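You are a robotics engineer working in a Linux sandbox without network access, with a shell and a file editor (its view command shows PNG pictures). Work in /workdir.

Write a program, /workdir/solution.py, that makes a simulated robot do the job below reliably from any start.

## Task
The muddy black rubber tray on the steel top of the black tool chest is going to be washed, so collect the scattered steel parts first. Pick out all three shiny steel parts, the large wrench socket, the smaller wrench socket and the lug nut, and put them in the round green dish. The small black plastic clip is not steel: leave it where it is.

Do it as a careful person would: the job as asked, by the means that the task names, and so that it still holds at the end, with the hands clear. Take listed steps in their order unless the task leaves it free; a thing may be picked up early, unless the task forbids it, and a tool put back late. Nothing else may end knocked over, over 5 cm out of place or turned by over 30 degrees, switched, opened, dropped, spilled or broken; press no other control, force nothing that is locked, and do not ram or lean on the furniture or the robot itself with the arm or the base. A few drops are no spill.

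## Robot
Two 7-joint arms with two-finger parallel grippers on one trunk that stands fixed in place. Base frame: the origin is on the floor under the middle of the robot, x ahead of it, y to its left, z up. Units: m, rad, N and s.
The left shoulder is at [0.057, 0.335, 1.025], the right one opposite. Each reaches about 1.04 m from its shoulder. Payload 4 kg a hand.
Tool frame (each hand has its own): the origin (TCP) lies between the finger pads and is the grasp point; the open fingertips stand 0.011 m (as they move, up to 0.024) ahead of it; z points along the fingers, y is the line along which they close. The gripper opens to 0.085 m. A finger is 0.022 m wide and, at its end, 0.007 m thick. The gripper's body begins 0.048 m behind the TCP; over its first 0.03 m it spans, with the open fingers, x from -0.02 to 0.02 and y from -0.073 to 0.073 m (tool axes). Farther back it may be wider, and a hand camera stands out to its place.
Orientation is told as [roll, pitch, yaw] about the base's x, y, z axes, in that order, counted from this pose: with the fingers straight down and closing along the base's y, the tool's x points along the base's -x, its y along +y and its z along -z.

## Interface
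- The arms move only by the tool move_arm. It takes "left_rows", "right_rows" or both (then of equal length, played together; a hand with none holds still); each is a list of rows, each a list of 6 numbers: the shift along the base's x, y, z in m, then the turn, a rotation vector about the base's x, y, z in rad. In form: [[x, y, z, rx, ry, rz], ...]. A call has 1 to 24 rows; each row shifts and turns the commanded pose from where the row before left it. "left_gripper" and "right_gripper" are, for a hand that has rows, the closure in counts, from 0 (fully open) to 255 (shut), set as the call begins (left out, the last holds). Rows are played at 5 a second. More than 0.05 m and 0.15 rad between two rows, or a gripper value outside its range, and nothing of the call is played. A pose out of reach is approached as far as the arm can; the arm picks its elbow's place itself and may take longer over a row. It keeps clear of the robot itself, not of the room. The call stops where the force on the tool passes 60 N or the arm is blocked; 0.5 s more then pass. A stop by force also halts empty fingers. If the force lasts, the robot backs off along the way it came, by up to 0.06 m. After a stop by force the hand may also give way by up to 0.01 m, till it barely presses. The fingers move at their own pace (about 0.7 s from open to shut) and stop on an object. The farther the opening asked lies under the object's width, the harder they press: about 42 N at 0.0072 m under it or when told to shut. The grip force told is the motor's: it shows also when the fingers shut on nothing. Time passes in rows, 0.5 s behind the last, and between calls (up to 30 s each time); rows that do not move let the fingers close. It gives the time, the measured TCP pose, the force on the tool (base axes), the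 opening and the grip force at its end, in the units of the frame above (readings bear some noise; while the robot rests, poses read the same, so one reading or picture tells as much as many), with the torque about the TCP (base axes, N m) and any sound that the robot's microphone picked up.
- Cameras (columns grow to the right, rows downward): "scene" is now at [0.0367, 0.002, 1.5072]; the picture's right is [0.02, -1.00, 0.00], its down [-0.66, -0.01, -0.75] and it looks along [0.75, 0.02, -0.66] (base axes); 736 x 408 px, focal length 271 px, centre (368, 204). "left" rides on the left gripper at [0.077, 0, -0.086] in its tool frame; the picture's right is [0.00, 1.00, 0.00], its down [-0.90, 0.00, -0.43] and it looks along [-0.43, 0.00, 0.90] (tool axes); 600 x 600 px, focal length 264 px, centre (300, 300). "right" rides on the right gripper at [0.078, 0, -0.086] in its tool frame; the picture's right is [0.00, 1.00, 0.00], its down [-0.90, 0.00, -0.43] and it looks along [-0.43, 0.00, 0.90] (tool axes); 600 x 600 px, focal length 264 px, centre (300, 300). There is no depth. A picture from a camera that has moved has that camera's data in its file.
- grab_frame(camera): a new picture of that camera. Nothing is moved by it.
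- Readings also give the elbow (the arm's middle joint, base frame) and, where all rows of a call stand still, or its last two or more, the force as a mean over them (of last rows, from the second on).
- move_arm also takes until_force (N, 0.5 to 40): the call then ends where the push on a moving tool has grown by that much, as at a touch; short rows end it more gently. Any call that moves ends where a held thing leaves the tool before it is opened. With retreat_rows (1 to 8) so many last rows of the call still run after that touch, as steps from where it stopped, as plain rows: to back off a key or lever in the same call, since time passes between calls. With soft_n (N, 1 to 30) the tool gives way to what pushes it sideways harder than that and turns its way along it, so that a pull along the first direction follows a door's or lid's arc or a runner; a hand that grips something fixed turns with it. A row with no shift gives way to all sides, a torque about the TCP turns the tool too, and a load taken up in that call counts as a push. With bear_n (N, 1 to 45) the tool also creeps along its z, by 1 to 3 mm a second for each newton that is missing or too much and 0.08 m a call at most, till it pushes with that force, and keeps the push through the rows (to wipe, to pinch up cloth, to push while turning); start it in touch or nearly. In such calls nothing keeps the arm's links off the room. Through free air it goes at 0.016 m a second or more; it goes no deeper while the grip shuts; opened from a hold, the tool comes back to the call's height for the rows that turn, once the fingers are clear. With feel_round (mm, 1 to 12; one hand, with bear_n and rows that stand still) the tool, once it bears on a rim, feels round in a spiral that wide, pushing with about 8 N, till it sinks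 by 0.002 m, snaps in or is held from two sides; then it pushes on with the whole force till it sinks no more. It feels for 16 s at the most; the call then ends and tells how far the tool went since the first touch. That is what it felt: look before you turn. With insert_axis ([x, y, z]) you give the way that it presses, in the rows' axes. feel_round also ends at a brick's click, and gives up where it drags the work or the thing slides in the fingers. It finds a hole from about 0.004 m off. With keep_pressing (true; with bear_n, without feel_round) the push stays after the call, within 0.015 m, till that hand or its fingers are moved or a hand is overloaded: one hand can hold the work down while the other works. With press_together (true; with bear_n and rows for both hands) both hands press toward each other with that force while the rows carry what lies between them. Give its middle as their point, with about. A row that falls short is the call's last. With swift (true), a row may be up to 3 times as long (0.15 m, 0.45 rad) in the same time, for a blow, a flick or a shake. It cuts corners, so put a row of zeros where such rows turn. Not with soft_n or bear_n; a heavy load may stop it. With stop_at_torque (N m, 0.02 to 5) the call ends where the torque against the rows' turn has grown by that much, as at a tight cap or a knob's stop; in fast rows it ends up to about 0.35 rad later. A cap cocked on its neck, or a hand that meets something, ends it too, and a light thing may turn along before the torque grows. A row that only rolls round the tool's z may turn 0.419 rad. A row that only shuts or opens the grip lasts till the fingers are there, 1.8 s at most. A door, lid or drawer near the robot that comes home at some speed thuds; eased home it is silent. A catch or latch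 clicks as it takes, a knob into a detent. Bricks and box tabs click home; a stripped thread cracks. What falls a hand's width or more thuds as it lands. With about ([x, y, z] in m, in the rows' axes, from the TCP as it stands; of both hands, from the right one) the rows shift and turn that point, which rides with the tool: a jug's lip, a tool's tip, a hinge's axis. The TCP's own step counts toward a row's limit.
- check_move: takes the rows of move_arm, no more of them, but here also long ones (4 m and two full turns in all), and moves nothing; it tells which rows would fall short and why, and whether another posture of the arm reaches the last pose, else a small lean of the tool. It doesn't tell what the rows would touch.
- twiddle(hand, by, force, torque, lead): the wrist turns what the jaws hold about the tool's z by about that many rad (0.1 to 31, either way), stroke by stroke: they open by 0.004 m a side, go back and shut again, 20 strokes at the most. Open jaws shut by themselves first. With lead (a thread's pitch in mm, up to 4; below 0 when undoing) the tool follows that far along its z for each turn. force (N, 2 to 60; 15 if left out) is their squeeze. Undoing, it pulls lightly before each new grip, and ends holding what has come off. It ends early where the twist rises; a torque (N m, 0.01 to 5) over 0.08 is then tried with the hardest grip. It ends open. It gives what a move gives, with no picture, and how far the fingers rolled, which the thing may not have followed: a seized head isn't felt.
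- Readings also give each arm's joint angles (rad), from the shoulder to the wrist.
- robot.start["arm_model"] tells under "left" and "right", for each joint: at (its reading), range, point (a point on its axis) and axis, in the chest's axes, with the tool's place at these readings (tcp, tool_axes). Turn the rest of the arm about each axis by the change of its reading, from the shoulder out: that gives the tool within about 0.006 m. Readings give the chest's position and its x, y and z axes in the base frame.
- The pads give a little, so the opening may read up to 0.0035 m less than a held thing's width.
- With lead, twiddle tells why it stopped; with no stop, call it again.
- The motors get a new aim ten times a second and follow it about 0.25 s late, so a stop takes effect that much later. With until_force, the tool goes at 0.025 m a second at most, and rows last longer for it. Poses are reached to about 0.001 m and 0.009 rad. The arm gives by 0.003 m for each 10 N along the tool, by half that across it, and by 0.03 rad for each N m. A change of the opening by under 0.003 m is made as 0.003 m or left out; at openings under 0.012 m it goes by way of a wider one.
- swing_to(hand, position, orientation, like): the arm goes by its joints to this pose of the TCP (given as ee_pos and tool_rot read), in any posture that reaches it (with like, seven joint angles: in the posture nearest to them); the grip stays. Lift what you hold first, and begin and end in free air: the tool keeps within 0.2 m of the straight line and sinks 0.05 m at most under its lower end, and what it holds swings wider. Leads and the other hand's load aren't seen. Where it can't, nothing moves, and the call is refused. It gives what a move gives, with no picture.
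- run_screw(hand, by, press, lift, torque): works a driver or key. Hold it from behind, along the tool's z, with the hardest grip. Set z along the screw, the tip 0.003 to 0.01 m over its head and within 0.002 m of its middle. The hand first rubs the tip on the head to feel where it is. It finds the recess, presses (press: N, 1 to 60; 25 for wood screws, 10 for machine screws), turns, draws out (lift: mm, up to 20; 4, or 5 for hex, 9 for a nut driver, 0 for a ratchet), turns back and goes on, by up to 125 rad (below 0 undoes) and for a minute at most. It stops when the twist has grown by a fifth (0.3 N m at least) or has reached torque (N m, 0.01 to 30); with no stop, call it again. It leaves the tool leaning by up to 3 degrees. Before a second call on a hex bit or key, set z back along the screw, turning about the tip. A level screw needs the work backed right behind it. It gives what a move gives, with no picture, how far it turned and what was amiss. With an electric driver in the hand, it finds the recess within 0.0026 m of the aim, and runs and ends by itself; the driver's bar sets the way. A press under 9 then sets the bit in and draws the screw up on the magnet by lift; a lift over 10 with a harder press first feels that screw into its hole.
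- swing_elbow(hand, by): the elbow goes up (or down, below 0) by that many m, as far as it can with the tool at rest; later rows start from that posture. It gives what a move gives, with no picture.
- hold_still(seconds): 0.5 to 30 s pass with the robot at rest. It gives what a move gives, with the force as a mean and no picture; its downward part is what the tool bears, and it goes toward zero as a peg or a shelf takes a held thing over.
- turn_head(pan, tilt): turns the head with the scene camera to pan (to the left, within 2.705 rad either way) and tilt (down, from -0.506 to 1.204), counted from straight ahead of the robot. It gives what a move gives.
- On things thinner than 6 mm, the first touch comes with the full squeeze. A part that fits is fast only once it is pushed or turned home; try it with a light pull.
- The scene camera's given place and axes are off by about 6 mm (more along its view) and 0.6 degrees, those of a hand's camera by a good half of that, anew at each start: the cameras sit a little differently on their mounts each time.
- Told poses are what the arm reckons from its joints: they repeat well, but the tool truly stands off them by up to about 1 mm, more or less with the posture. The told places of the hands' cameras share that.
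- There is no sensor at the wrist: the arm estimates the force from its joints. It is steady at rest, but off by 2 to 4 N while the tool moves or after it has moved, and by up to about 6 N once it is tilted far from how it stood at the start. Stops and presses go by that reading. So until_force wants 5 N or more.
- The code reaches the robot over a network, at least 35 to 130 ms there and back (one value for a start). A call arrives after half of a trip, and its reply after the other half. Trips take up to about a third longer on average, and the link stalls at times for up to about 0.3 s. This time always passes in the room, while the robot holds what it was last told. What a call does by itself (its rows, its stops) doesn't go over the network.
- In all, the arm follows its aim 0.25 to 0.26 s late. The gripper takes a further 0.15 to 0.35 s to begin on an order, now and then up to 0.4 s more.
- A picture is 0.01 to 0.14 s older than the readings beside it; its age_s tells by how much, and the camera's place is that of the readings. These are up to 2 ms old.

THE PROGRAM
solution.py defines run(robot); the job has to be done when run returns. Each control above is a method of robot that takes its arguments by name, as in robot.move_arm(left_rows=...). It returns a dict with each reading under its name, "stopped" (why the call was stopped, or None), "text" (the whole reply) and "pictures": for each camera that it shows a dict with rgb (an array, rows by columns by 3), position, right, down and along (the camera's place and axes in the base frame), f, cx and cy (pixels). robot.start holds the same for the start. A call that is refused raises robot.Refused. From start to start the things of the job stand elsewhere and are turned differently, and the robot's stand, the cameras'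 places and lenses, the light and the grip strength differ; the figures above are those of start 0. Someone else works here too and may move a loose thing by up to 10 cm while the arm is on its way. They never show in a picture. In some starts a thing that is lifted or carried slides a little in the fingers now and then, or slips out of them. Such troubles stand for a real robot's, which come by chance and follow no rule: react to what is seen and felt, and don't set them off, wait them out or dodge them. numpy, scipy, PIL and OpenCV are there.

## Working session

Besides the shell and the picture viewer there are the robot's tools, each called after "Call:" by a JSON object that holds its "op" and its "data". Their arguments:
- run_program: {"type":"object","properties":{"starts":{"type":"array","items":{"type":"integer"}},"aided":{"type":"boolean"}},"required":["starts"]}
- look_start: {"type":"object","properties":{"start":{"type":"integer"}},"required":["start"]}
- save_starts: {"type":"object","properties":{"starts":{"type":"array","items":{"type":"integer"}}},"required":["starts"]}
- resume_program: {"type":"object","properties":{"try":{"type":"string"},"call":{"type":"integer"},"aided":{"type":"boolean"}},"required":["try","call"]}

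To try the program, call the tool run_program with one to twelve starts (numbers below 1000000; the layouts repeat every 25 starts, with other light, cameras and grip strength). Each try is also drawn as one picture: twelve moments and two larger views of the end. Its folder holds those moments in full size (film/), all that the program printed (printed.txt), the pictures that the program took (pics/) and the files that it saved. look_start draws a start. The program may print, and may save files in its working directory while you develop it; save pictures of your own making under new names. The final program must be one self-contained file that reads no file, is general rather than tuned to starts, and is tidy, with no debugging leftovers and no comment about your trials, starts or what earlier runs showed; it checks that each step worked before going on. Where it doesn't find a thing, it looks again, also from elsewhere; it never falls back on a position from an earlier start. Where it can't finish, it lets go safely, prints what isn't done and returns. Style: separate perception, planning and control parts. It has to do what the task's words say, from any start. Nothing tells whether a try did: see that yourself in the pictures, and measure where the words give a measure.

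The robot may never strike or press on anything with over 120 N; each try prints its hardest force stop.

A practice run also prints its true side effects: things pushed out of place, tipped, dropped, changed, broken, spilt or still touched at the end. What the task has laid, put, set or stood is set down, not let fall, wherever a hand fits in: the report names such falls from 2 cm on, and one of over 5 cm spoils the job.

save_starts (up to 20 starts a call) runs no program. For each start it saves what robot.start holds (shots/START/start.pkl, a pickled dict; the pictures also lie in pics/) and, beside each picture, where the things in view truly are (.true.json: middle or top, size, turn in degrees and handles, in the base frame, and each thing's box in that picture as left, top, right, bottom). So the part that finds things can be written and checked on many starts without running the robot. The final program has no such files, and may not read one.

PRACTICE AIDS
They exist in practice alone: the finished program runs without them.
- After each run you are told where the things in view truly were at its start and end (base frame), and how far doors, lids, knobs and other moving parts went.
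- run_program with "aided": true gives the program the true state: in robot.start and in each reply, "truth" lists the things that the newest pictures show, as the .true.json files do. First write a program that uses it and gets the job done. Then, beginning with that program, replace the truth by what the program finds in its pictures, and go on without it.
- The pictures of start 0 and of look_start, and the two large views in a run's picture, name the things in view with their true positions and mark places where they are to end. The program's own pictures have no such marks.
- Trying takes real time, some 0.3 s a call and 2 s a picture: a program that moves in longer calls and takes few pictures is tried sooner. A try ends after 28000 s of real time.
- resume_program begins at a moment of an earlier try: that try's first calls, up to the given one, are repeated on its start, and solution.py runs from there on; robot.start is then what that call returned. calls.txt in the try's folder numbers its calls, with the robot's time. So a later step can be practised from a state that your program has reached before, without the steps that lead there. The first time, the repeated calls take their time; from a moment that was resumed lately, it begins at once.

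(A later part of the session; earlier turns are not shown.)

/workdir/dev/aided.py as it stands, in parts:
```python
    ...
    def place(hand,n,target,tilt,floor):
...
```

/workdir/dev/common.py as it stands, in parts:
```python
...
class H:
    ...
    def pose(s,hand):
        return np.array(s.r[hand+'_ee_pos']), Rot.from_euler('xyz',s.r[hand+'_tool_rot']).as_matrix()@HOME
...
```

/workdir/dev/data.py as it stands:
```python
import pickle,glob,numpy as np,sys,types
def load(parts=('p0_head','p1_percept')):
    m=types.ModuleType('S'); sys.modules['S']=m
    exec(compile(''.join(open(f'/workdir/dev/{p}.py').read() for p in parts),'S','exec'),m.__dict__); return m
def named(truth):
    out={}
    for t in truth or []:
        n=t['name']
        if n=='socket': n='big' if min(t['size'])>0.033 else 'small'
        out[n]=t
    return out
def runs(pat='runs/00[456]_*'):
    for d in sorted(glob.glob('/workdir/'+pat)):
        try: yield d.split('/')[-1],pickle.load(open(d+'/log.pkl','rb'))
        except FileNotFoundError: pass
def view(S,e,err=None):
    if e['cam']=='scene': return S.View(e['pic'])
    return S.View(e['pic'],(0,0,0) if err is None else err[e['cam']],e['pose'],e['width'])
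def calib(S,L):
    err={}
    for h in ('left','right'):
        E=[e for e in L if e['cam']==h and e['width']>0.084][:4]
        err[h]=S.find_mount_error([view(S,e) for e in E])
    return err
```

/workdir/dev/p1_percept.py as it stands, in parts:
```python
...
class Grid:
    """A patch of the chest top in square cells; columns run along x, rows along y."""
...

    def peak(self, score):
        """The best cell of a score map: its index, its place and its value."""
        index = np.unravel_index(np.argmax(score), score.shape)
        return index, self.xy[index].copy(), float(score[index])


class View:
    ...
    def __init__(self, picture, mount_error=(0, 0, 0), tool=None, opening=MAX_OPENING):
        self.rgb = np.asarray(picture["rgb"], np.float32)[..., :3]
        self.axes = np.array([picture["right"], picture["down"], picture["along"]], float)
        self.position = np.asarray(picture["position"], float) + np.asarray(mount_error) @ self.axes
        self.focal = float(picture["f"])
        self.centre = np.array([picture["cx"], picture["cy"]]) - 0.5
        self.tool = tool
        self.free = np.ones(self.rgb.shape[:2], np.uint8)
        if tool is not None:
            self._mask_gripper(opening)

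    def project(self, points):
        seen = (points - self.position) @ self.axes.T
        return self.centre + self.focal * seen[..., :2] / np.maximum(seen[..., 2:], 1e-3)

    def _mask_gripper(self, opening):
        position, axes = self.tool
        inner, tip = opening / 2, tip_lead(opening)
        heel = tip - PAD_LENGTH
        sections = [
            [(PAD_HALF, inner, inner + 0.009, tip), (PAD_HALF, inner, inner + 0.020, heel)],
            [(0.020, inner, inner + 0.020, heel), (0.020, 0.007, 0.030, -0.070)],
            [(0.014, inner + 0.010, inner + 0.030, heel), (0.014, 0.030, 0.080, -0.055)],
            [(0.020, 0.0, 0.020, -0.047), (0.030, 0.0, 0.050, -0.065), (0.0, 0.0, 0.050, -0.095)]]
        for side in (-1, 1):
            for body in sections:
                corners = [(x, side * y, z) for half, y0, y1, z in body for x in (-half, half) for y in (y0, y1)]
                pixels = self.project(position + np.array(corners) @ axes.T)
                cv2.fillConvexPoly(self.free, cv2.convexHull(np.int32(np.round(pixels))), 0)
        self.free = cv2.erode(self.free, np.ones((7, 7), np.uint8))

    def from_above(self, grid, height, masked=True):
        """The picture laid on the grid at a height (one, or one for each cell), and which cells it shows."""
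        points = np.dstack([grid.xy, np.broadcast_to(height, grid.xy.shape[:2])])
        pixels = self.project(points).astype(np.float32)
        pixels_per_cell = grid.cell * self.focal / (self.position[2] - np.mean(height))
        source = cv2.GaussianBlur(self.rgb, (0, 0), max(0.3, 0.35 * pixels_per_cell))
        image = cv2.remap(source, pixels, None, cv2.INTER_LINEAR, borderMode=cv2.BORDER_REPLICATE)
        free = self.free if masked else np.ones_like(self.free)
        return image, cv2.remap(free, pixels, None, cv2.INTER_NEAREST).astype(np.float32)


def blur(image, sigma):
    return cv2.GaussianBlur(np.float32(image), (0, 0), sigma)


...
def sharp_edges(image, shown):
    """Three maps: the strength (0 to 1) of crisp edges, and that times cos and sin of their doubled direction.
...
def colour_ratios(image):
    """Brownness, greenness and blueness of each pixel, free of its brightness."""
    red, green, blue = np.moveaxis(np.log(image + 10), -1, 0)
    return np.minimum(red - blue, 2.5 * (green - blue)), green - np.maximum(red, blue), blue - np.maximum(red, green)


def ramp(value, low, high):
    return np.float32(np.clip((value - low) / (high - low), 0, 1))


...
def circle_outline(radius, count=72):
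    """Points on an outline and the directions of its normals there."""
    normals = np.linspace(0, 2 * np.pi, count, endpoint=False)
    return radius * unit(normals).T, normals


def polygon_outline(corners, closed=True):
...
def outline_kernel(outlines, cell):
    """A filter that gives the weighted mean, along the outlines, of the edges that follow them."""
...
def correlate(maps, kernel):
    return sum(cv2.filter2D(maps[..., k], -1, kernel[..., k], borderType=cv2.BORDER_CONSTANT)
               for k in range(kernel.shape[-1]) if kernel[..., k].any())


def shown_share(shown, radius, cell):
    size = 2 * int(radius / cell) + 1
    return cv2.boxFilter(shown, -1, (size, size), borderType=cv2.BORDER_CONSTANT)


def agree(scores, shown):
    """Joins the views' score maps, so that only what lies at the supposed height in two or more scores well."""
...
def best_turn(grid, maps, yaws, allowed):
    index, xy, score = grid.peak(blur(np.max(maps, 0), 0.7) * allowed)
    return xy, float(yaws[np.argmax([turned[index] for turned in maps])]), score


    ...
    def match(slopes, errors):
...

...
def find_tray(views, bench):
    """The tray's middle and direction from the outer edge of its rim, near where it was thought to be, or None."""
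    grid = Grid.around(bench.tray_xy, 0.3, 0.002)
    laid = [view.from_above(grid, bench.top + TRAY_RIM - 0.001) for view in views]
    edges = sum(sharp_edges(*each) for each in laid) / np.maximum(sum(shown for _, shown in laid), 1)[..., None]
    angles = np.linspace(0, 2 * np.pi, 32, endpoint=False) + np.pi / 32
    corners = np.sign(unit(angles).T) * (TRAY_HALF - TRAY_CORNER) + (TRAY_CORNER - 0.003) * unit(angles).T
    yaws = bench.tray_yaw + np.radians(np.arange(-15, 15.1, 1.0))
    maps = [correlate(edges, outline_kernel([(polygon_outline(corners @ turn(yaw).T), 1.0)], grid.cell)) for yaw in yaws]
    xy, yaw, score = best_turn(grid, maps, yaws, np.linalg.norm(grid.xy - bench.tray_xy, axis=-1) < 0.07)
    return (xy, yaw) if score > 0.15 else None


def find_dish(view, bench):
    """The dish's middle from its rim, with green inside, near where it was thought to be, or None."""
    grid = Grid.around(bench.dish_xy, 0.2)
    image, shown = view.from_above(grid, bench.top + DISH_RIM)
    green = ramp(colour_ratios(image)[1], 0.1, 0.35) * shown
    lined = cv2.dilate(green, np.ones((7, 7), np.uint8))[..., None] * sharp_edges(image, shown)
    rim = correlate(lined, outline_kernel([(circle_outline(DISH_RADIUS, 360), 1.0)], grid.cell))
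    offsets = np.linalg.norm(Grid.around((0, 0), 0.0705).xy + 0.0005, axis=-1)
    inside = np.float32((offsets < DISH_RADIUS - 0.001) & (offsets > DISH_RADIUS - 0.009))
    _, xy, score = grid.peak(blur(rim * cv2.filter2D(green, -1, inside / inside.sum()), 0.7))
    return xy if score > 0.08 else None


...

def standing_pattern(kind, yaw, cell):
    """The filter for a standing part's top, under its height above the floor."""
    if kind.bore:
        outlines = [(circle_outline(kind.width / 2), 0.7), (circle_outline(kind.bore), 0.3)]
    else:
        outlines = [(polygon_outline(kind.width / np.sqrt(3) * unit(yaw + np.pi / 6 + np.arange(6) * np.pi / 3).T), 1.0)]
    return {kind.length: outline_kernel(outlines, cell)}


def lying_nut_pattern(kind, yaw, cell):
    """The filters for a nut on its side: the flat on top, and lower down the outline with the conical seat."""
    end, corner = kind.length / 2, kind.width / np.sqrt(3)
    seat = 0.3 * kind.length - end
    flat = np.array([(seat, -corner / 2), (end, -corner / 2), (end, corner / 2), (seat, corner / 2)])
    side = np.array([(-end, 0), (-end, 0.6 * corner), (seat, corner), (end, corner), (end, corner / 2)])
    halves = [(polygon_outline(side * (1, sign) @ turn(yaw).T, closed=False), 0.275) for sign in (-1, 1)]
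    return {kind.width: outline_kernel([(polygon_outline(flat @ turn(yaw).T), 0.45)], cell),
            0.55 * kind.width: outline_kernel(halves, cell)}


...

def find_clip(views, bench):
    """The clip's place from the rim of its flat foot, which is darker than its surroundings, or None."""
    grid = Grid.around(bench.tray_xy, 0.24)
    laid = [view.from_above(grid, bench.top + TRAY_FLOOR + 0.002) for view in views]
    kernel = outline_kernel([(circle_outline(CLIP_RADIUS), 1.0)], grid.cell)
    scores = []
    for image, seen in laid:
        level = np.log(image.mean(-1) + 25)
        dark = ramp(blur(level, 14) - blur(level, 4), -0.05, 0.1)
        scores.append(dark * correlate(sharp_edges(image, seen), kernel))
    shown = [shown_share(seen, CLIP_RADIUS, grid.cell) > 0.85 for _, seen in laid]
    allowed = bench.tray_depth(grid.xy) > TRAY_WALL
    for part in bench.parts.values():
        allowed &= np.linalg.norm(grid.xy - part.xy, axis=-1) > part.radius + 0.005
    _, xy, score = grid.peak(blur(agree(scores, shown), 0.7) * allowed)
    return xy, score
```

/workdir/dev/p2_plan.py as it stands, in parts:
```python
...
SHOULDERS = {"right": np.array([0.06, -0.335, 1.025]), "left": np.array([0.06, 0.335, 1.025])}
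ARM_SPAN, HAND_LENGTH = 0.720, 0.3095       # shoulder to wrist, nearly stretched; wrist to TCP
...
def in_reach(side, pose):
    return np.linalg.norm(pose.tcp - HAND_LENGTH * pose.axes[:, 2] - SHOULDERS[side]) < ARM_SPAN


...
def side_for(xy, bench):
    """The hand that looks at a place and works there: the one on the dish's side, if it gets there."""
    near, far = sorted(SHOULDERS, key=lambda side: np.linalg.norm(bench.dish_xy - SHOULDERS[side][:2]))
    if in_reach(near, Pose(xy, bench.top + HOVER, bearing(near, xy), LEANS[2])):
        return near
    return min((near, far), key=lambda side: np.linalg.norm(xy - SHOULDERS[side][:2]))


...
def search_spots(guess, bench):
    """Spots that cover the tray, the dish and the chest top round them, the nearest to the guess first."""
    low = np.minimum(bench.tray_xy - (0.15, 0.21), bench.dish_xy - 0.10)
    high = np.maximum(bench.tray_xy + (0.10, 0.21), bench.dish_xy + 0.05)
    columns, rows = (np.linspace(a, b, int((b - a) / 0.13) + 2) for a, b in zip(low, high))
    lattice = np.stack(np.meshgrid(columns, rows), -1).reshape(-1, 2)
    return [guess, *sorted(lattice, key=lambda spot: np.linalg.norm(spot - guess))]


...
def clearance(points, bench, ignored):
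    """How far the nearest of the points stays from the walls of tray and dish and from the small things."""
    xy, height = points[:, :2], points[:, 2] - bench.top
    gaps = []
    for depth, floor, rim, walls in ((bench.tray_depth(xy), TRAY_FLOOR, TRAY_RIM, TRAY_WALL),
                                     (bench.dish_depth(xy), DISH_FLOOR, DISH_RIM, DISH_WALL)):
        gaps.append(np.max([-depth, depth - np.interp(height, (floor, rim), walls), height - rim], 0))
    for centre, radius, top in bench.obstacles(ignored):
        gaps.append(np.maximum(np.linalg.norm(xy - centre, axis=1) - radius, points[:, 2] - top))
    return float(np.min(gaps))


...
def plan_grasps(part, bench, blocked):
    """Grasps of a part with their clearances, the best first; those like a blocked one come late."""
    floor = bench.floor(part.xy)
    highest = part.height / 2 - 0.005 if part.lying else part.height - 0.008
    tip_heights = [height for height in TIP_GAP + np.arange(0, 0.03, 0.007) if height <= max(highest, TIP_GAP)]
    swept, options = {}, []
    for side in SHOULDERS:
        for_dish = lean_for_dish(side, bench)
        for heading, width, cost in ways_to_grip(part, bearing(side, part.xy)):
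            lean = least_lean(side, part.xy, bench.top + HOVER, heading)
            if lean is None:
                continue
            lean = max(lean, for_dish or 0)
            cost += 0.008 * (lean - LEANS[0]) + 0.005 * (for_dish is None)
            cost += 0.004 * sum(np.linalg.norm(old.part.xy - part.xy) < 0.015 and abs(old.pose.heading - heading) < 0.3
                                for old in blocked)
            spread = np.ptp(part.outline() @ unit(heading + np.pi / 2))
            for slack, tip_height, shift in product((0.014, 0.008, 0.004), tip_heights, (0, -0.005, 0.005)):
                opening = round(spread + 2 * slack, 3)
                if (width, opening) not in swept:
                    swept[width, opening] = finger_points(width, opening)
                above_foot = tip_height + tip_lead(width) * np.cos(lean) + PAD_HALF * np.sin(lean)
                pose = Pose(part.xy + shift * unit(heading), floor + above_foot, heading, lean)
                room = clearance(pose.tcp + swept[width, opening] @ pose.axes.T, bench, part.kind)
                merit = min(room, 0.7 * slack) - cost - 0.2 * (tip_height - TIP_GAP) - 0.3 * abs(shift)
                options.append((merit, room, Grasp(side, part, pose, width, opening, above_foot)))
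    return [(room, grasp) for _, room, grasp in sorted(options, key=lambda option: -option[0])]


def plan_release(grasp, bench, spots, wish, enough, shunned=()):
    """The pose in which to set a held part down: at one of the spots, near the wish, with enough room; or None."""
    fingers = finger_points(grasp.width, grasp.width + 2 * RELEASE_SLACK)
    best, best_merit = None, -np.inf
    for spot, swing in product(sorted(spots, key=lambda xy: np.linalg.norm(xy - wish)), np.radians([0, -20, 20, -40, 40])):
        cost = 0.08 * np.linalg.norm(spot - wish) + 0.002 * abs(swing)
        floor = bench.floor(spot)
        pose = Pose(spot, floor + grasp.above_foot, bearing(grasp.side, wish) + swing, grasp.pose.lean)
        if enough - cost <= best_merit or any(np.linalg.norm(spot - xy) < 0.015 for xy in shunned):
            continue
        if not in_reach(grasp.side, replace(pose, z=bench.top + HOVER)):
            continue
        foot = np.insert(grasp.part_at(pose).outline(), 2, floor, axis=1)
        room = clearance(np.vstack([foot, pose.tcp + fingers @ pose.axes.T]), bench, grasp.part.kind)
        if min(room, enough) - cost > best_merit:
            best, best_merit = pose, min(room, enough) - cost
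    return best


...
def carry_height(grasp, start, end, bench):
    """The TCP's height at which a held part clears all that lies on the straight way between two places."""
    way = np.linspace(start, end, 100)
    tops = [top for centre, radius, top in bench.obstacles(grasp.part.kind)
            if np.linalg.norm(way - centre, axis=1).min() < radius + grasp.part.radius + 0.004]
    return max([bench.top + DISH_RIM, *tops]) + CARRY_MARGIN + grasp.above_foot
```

```bash
cd /workdir/dev; cat > p0_head.py <<'E'
"""Collect the steel parts from the muddy tray and set them down in the green dish.

Three parts: perception (pictures -> places), planning (places -> poses) and control (poses -> moves).
Units are metres and radians, in the robot's base frame unless a name says otherwise.
"""
from copy import copy
from dataclasses import dataclass, field, replace
from itertools import product

import cv2
import numpy as np
from scipy.ndimage import map_coordinates
from scipy.optimize import minimize
from scipy.spatial.transform import Rotation


# ======================================================================================
# The things of the job and the hand
# ======================================================================================

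@dataclass(frozen=True)
class Kind:
    """A steel part: its width across flats, outer radius, length along its axis and bore's radius (0: none)."""
    name: str
    width: float
    radius: float
    length: float
    bore: float


LARGE_SOCKET = Kind("large socket", 0.0365, 0.0185, 0.040, 0.0132)
SMALL_SOCKET = Kind("smaller socket", 0.0265, 0.0135, 0.037, 0.0094)
LUG_NUT = Kind("lug nut", 0.019, 0.011, 0.032, 0.0)

CHEST_HEIGHT = 1.016                                    # a first guess; the height is measured
WORK_AREA = ((0.30, -0.70), (1.10, 0.70))
TRAY_HALF, TRAY_CORNER = np.array([0.200, 0.130]), 0.030
TRAY_FLOOR, TRAY_MUD, TRAY_RIM = 0.007, 0.0115, 0.028   # above the chest top
TRAY_WALL = (0.012, 0.009)                              # from the outline to the inner face, at floor and rim
DISH_RADIUS = 0.067
DISH_FLOOR, DISH_RIM = 0.004, 0.031
DISH_WALL = (0.010, 0.002)
CLIP_RADIUS, CLIP_HEIGHT = 0.011, 0.019

MAX_OPENING = 0.085
PAD_HALF, PAD_LENGTH = 0.011, 0.0375


def unit(angle):
    return np.array([np.cos(angle), np.sin(angle)])


def turn(angle):
    return np.column_stack([unit(angle), unit(angle + np.pi / 2)])


def distance(a, b):
    return np.linalg.norm(np.subtract(a, b), axis=-1)


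def tip_lead(opening):
    """How far the fingertips stand ahead of the TCP; they swing forward as they close."""
    return 0.024 - 0.013 * (opening / MAX_OPENING) ** 2.5


def gripper_sections(opening):
    """Half the gripper as pad, two links and body, each by cross-sections (half width, inner y, outer y, z)."""
    inner, tip = opening / 2, tip_lead(opening)
    heel = tip - PAD_LENGTH
    return [[(PAD_HALF, inner, inner + 0.009, tip), (PAD_HALF, inner, inner + 0.020, heel)],
            [(0.020, inner, inner + 0.020, heel), (0.020, 0.007, 0.030, -0.070)],
            [(0.014, inner + 0.010, inner + 0.030, heel), (0.014, 0.030, 0.080, -0.055)],
            [(0.020, 0.0, 0.020, -0.047), (0.030, 0.0, 0.050, -0.065), (0.0, 0.0, 0.050, -0.095)]]


@dataclass(frozen=True)
class Part:
    """A steel part in its place. yaw is the axis of a lying part, or a flat's normal of a standing nut."""
    kind: Kind
    xy: np.ndarray
    lying: bool = False
    yaw: float = 0.0
    score: float = 0.0      # how well the pictures match; from 1 on it is sure

    @property
    def height(self):
        return self.kind.width if self.lying else self.kind.length

    @property
    def radius(self):
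        return np.hypot(self.kind.radius, self.kind.length / 2) - 0.003 if self.lying else self.kind.radius

    def outline(self):
        """Points round the part as it is seen from above."""
        points = unit(np.linspace(0, 2 * np.pi, 24, endpoint=False)).T
        if not self.lying:
            return self.xy + self.kind.radius * points
        return self.xy + np.clip(1.3 * points, -1, 1) * (self.kind.length / 2, self.kind.radius) @ turn(self.yaw).T


@dataclass
class Bench:
    """What is known of the chest top and of the things on it."""
    top: float = CHEST_HEIGHT
    tray_xy: np.ndarray = None
    tray_yaw: float = 0.0
    dish_xy: np.ndarray = None
    clip_xy: np.ndarray = None
    parts: dict = field(default_factory=dict)
    bystanders: list = field(default_factory=list)      # places of flat things that only look like a part

    def tray_depth(self, xy):
        """How far points lie inside the tray's outline (below 0: outside)."""
        beyond = np.abs((xy - self.tray_xy) @ turn(self.tray_yaw)) - (TRAY_HALF - TRAY_CORNER)
        return TRAY_CORNER - np.linalg.norm(np.maximum(beyond, 0), axis=-1) - np.minimum(beyond.max(-1), 0)

    def dish_depth(self, xy):
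        """How far points lie inside the dish's rim (below 0: outside)."""
        return DISH_RADIUS - distance(xy, self.dish_xy)

    def floor(self, xy):
        """The height at which a thing rests at these points."""
        return self.top + TRAY_FLOOR * (self.tray_depth(xy) > 0) + DISH_FLOOR * (self.dish_depth(xy) > 0)

    def in_dish(self, part):
        return self.dish_depth(part.xy) > DISH_WALL[0]

    def obstacles(self, ignored):
        """The small things but one kind of part, as upright cylinders (centre, radius, top)."""
        things = [(part.xy, part.radius, part.height) for part in self.parts.values() if part.kind != ignored]
        things += [(xy, 0.025, 0.010) for xy in self.bystanders]
        if self.clip_xy is not None:
            things.append((self.clip_xy, CLIP_RADIUS, CLIP_HEIGHT))
        return [(xy, radius, self.floor(xy) + height) for xy, radius, height in things]

    def move_dish(self, xy):
        """Takes note of a new place of the dish; what is in it has gone along."""
        if distance(xy, self.dish_xy) > 0.006:
            self.parts.update({kind: replace(part, xy=part.xy + xy - self.dish_xy)
                               for kind, part in self.parts.items() if self.in_dish(part)})
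        self.dish_xy = xy


E
python - <<'E'
p='p1_percept.py'; s=open(p).read()
a=s.index("        self.tool = tool\n"); b=s.index("    def from_above")
s=s[:a]+'''        self.tool = tool
        self.free = np.ones(self.rgb.shape[:2], np.uint8)
        if tool is not None:
            position, axes = tool
            for side, body in product((-1, 1), gripper_sections(opening)):
                corners = [(x, side * y, z) for half, y0, y1, z in body for x in (-half, half) for y in (y0, y1)]
                self._hide(position + np.array(corners) @ axes.T)
            self.free = cv2.erode(self.free, np.ones((7, 7), np.uint8))

    def project(self, points):
        seen = (points - self.position) @ self.axes.T
        return self.centre + self.focal * seen[..., :2] / np.maximum(seen[..., 2:], 0.01)

    def _hide(self, corners):
        cv2.fillConvexPoly(self.free, cv2.convexHull(np.int32(np.round(self.project(corners)))), 0)

    def without(self, obstacles, floor):
        """The same view with some upright cylinders (centre, radius, top) hidden as well."""
        view = copy(self)
        view.free = self.free.copy()
        for centre, radius, top in obstacles:
            ring = centre + circle_outline(radius + 0.003, 16)[0]
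            view._hide(np.vstack([np.insert(ring, 2, height, axis=1) for height in (floor, top)]))
        return view

'''+s[b:]
s=s.replace('''    def peak(self, score):''','''    def within(self, centre, reach):
        return distance(self.xy, centre) < reach

    def peak(self, score):''')
s=s.replace("np.linalg.norm(grid.xy - bench.tray_xy, axis=-1) < 0.07","grid.within(bench.tray_xy, 0.12)")
s=s.replace("grid = Grid.around(bench.tray_xy, 0.3, 0.002)","grid = Grid.around(bench.tray_xy, 0.33, 0.002)")
a=s.index("def lying_nut_pattern"); b=s.index("def find_clip")
a0=s.index("def standing_pattern")
s=s[:a0]+'''def standing_filters(kind, yaw, cell):
    """The edges on the top of a standing part."""
    if kind.bore:
        return [outline_kernel([(circle_outline(kind.width / 2), 0.7), (circle_outline(kind.bore), 0.3)], cell)]
    return [outline_kernel([(polygon_outline(kind.radius * unit(yaw + np.radians(np.arange(30, 360, 60))).T), 1.0)], cell)]


def lying_filters(kind, yaw, cell):
    """A part on its side: lengthwise streaks, crosswise ends, a socket's blue band or a nut's seat, and calm all round."""
    end, side = kind.length / 2, kind.width / 2
    reach = (int((np.hypot(end, side) + 0.010) / cell) + 0.5) * cell
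    along, across = np.moveaxis((Grid.around((0, 0), reach, cell).xy + cell / 2) @ turn(yaw), -1, 0)
    outside = np.maximum(np.abs(along) - end, np.abs(across) - side)
    middle = np.abs(across) < 0.85 * side

    def mean_over(region):
        return region / np.sum(region)

    def kernel(edges, crosswise, blue=0.0):
        return np.float32(np.dstack([edges, crosswise * np.cos(2 * yaw), crosswise * np.sin(2 * yaw), blue + 0 * edges]))

    around = mean_over((outside > 0.0035) & (outside < 0.0085))
    if kind.bore:
        streaks = mean_over((np.abs(along) < end - 0.002) & (outside < 0.001))
        ends = mean_over(np.exp(-((np.abs(along) - end) / 0.0018) ** 2) * middle)
        band = mean_over((np.abs(along + end - 0.009) < 0.002) & middle)
        return [kernel(0.35 * mean_over(outside < 0) - 0.55 * around, 0.35 * ends - 0.5 * streaks, 0.35 * band - 0.5 * around)]
    flats = mean_over((along > -0.4 * end) & (along < end) & (np.abs(across) < side + 0.002))
    head = mean_over(np.exp(-((along - end) / 0.002) ** 2) * middle)
    seat = mean_over((along > -end - 0.001) & (along < -0.3 * end) & middle)
    return [kernel(0.3 * flats - 0.6 * around, -0.7 * flats), kernel(0.3 * head - 0.6 * around, 0.7 * head),
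            kernel(0.6 * seat - 0.6 * around, 0.4 * seat)]


def match_part(sought, reach, views, bench, floor=None, cell=0.001):
    """The best match of a part, standing or lying as the sought one does, within some reach of its place.

    With a floor given, the part is taken to be in the hand, with its underside at that height.
    """
    kind, held = sought.kind, floor is not None
    grid = Grid.around(sought.xy, reach + 0.035, cell)
    allowed, others = grid.within(sought.xy, reach), [] if held else bench.obstacles(kind)
    for centre, radius, _ in others:
        allowed &= ~grid.within(centre, radius + 0.005)
    if sought.lying:
        filters, yaws, sure = lying_filters, np.arange(0, 360, 10), 0.30 if kind.bore else 0.15
        views, height, least_shown = [view.without(others, bench.top) for view in views], 0.65 * kind.width, 0.7
    else:
        filters, yaws, sure = standing_filters, [0] if kind.bore else np.arange(0, 60, 7.5), 0.40
        height, least_shown = kind.length, 0.85
    laid = [view.from_above(grid, (floor if held else bench.floor(grid.xy)) + height, not held) for view in views]
    cues = [np.dstack([sharp_edges(image, seen), seen * ramp(colour_ratios(image)[2], 0.15, 0.4)]) for image, seen in laid]
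    shown = [shown_share(seen, 0.8 * sought.radius, cell) > least_shown for _, seen in laid]
    maps = []
    for yaw in np.radians(yaws):
        kernels = filters(kind, yaw, cell)
        responses = np.maximum([[correlate(cue, kernel) for kernel in kernels] for cue in cues], 0)
        maps.append(agree(responses.prod(1) ** (1 / len(kernels)), shown))
    xy, yaw, score = best_turn(grid, maps, np.radians(yaws), allowed)
    return replace(sought, xy=xy, yaw=yaw, score=score / sure)


def confirm_part(part, views, bench):
    """The part as the views show it if it is where it was thought to be, else None."""
    seen = match_part(part, 0.012, views, bench)
    return seen if seen.score > 0.6 else None


def seek_part(kind, centre, reach, views, bench, first_views):
    """The best match of a part near a place, standing or lying; what lay there from the first is noted and left out."""
    standing = match_part(Part(kind, centre), reach, views, bench)
    if standing.score >= 1:
        return standing
    while True:
        lying = match_part(Part(kind, centre, lying=True), reach, views, bench)
        doubtful = lying.score > 0.6 and not kind.bore and bench.floor(lying.xy) == bench.top
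        if not doubtful or all(match_part(lying, 0.008, [view], bench).score < 0.55 * lying.score for view in first_views):
            return max(standing, lying, key=lambda part: part.score)
        bench.bystanders.append(lying.xy)


def measure_sag(part, foot, view, bench):
    """A held, upright part as it hangs and how far its underside is below the expected height, or None."""
    sags = np.arange(-0.004, 0.03, 0.002)
    matches = [match_part(part, 0.016, [view], bench, foot - sag, 0.0005) for sag in sags]
    best = int(np.argmax([match.score for match in matches]))
    return (matches[best], float(sags[best])) if matches[best].score > 0.6 else None


'''+s[b:]
a=s.index("    allowed = bench.tray_depth(grid.xy) > TRAY_WALL")
s=s[:a]+'''    allowed = bench.tray_depth(grid.xy) > TRAY_WALL[0]
    for part in bench.parts.values():
        allowed &= ~grid.within(part.xy, part.radius + 0.005)
    _, xy, score = grid.peak(blur(agree(scores, shown), 0.7) * allowed)
    return xy if score > 0.35 else None
'''
s=s.replace("offsets = np.linalg.norm(Grid.around((0, 0), 0.0705).xy + 0.0005, axis=-1)\n    inside = np.float32((offsets < DISH_RADIUS - 0.001) & (offsets > DISH_RADIUS - 0.009))",
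"offsets = distance(Grid.around((0, 0), 0.0705).xy, -0.0005)\n    inside = np.float32((offsets < DISH_RADIUS - 0.001) & (offsets > DISH_RADIUS - 0.009))")
open(p,'w').write(s)
p='p2_plan.py'; s=open(p).read()
s=s.replace("np.linalg.norm(pose.tcp - HAND_LENGTH * pose.axes[:, 2] - SHOULDERS[side])","distance(pose.tcp - HAND_LENGTH * pose.axes[:, 2], SHOULDERS[side])")
import re
s=s.replace("np.linalg.norm(bench.dish_xy - SHOULDERS[side][:2])","distance(bench.dish_xy, SHOULDERS[side][:2])").replace("np.linalg.norm(xy - SHOULDERS[side][:2])","distance(xy, SHOULDERS[side][:2])")
s=s.replace("np.linalg.norm(spot - guess)","distance(spot, guess)").replace("np.linalg.norm(xy - centre, axis=1)","distance(xy, centre)").replace("np.linalg.norm(old.part.xy - part.xy)","distance(old.part.xy, part.xy)")
s=s.replace("np.linalg.norm(xy - wish)","distance(xy, wish)").replace("np.linalg.norm(spot - wish)","distance(spot, wish)").replace("np.linalg.norm(spot - xy)","distance(spot, xy)").replace("np.linalg.norm(way - centre, axis=1)","distance(way, centre)")
open(p,'w').write(s)
E
cd ..; cat > dev/t12.py <<'E'
import sys; sys.path.insert(0,'dev')
from data import *
S=load(('p0_head','p1_percept','p2_plan'))
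K=dict(zip(('big','small','lug nut'),(S.LARGE_SOCKET,S.SMALL_SOCKET,S.LUG_NUT)))
mm=lambda a:np.round(1e3*np.asarray(a)).astype(int)
R=[]
for name,L in runs('runs/00[45]_*'):
    err=calib(S,L); s=name[4:]
    for e in L:
        w=e['tag'].split(' ',1)
        if w[0] in('lifted','carried') and e['width']>0.012:
            T=named(e['truth'])
            if w[1] not in T or T[w[1]]['tilt']>20: continue
            k=K[w[1]]; p,A=e['pose']; t=T[w[1]]; G=p+0.012*A[:,2]
            foot=G[2]-0.021; true=foot-(t['centre'][2]-k.length/2)
            r=S.measure_sag(S.Part(k,G[:2]),foot,view(S,e,err),S.Bench())
            s+=f" {w[1][0]}{mm(true)}:"+('-' if r is None else f"{mm(r[1])}({r[0].score:.1f},{mm(np.linalg.norm(r[0].xy-t['centre'][:2]))})")
            if r: R.append((k.width,r[1]-true))
    print(s)
R=np.array(R)
for k in K.values(): x=R[R[:,0]==k.width,1]; print(k.name,len(x),1e3*x.mean(),1e3*x.std())
E
time python dev/t12.py
```

```text
start0 s1:0(1.6,1) s1:2(1.7,1) l1:0(1.3,1) l0:6(1.2,1) b0:2(1.7,1) b0:4(1.6,2)
start1 s0:0(1.6,1) s0:2(1.8,1) l0:2(1.4,1) l3:0(1.3,1) b1:2(1.6,1) b1:2(1.5,1) b-1:2(1.7,0) b0:2(1.8,2)
start2 s-1:-2(1.6,1) s0:0(1.8,1) l-1:-2(1.5,0) l-1:-2(1.5,2) b0:2(1.8,1) b1:2(1.9,1)
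start10 s1:0(1.6,2) s0:0(1.9,2) l0:-2(1.4,2) l0:-4(1.4,3) b0:2(1.8,2)
start11 s0:2(1.6,1) s0:2(1.8,1) l-1:-4(1.5,2) l-1:-4(1.4,1) b0:2(1.7,1) b0:2(1.7,2)
start3 s2:4(1.5,1) s7:6(1.6,1) l1:6(1.6,1) l0:0(1.5,1) b0:2(1.7,1) b0:2(1.7,2)
start4 s0:0(1.5,0) s15:16(1.6,1) s21:24(1.8,2) l0:0(1.4,0) b0:4(1.7,1) b4:8(1.8,0)
start5 s1:0(1.5,0) s0:2(1.8,2) l0:-2(1.5,2) l4:0(1.2,2) b1:4(1.7,2) b4:6(1.9,1)
start6 s-1:0(1.6,0) s-1:0(1.8,0) l-1:4(1.5,0) l-1:0(1.5,0) b1:2(1.8,1) b1:2(1.7,1)
start7 s0:0(1.6,2) s0:2(1.8,1) l-1:-4(1.5,0) l-1:6(1.5,2) b0:2(1.8,1) b0:2(1.8,1)
start8 s0:0(1.7,2) s0:0(1.9,2) l1:2(1.6,1) l1:4(1.5,1) b-1:0(1.7,1) b-1:2(1.6,2) b0:4(1.7,2) b1:2(1.8,2)
start9 s0:0(1.6,1) s0:0(1.9,1) l0:-2(1.2,2) l2:2(1.4,1) b0:2(1.8,1) b4:6(1.7,2)
large socket 27 2.119461770639763 0.9627853107353539
smaller socket 25 0.508616456823059 1.089333024773291
lug nut 23 0.04035224200721551 3.11606833796517
real	0m38.647s
user	0m37.138s
sys	0m1.017s
```

```bash
cd /workdir; cat > dev/t13.py <<'E'
import sys; sys.path.insert(0,'dev')
from data import *
import cv2
S=load(('p0_head','p1_percept','p2_plan'))
cases=pickle.load(open('/tmp/cases.pkl','rb'))
tiles=[];nut=[];key=[]
def pale(v,xy,z):
    g=S.Grid.around(xy,0.008); im,sh=v.from_above(g,z); return np.percentile(im.min(-1),80) if sh.min()>0 else np.nan
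for c in cases:
    T=c['T']; V=[view(S,e,c['err']) for e in c['E']]
    if c['n']=='lug nut' and T['lug nut']['tilt']>30:
        t=T['lug nut']; nut.append([pale(v,t['centre'][:2],t['centre'][2]+0.003) for v in V])
    if 'chest key' in T:
        k=np.array(T['chest key']['centre'][:2])
        b=S.Bench(tray_xy=np.array(T['molded floor liner']['centre'][:2]),tray_yaw=np.pi/2,dish_xy=np.array(T['detergent dish']['centre'][:2]))
        if np.isnan([pale(v,k,1.024) for v in V]).any() or np.linalg.norm(V[0].position[:2]-k)>0.2: continue
        m=S.match_part(S.Part(S.LUG_NUT,k,True),0.02,V,b)
        key.append([m.score]+[pale(v,m.xy,1.028) for v in V])
        g=S.Grid.around(k,0.03,0.0005)
        tiles.append(np.vstack([(255*(v.from_above(g,1.024)[0]/255)**0.7)[::-1][:120,:120] for v in V]))
nut=np.array(nut); nut=nut[~np.isnan(nut).any(1)]
print('nut max over views',np.sort(nut.max(1))[:12].round()); print('key',np.array(key).round(1).tolist())
tiles=tiles[:22]
while len(tiles)%11: tiles.append(0*tiles[0])
cv2.imwrite('a.png',np.uint8(np.vstack([np.hstack(tiles[i:i+11]) for i in range(0,len(tiles),11)])[...,::-1]))
E
python dev/t13.py
```

```text
nut max over views [ 93. 129. 132. 163. 165. 170. 189. 201. 210. 211. 216. 217.]
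key [[1.6, 89.4, 84.5]]
```

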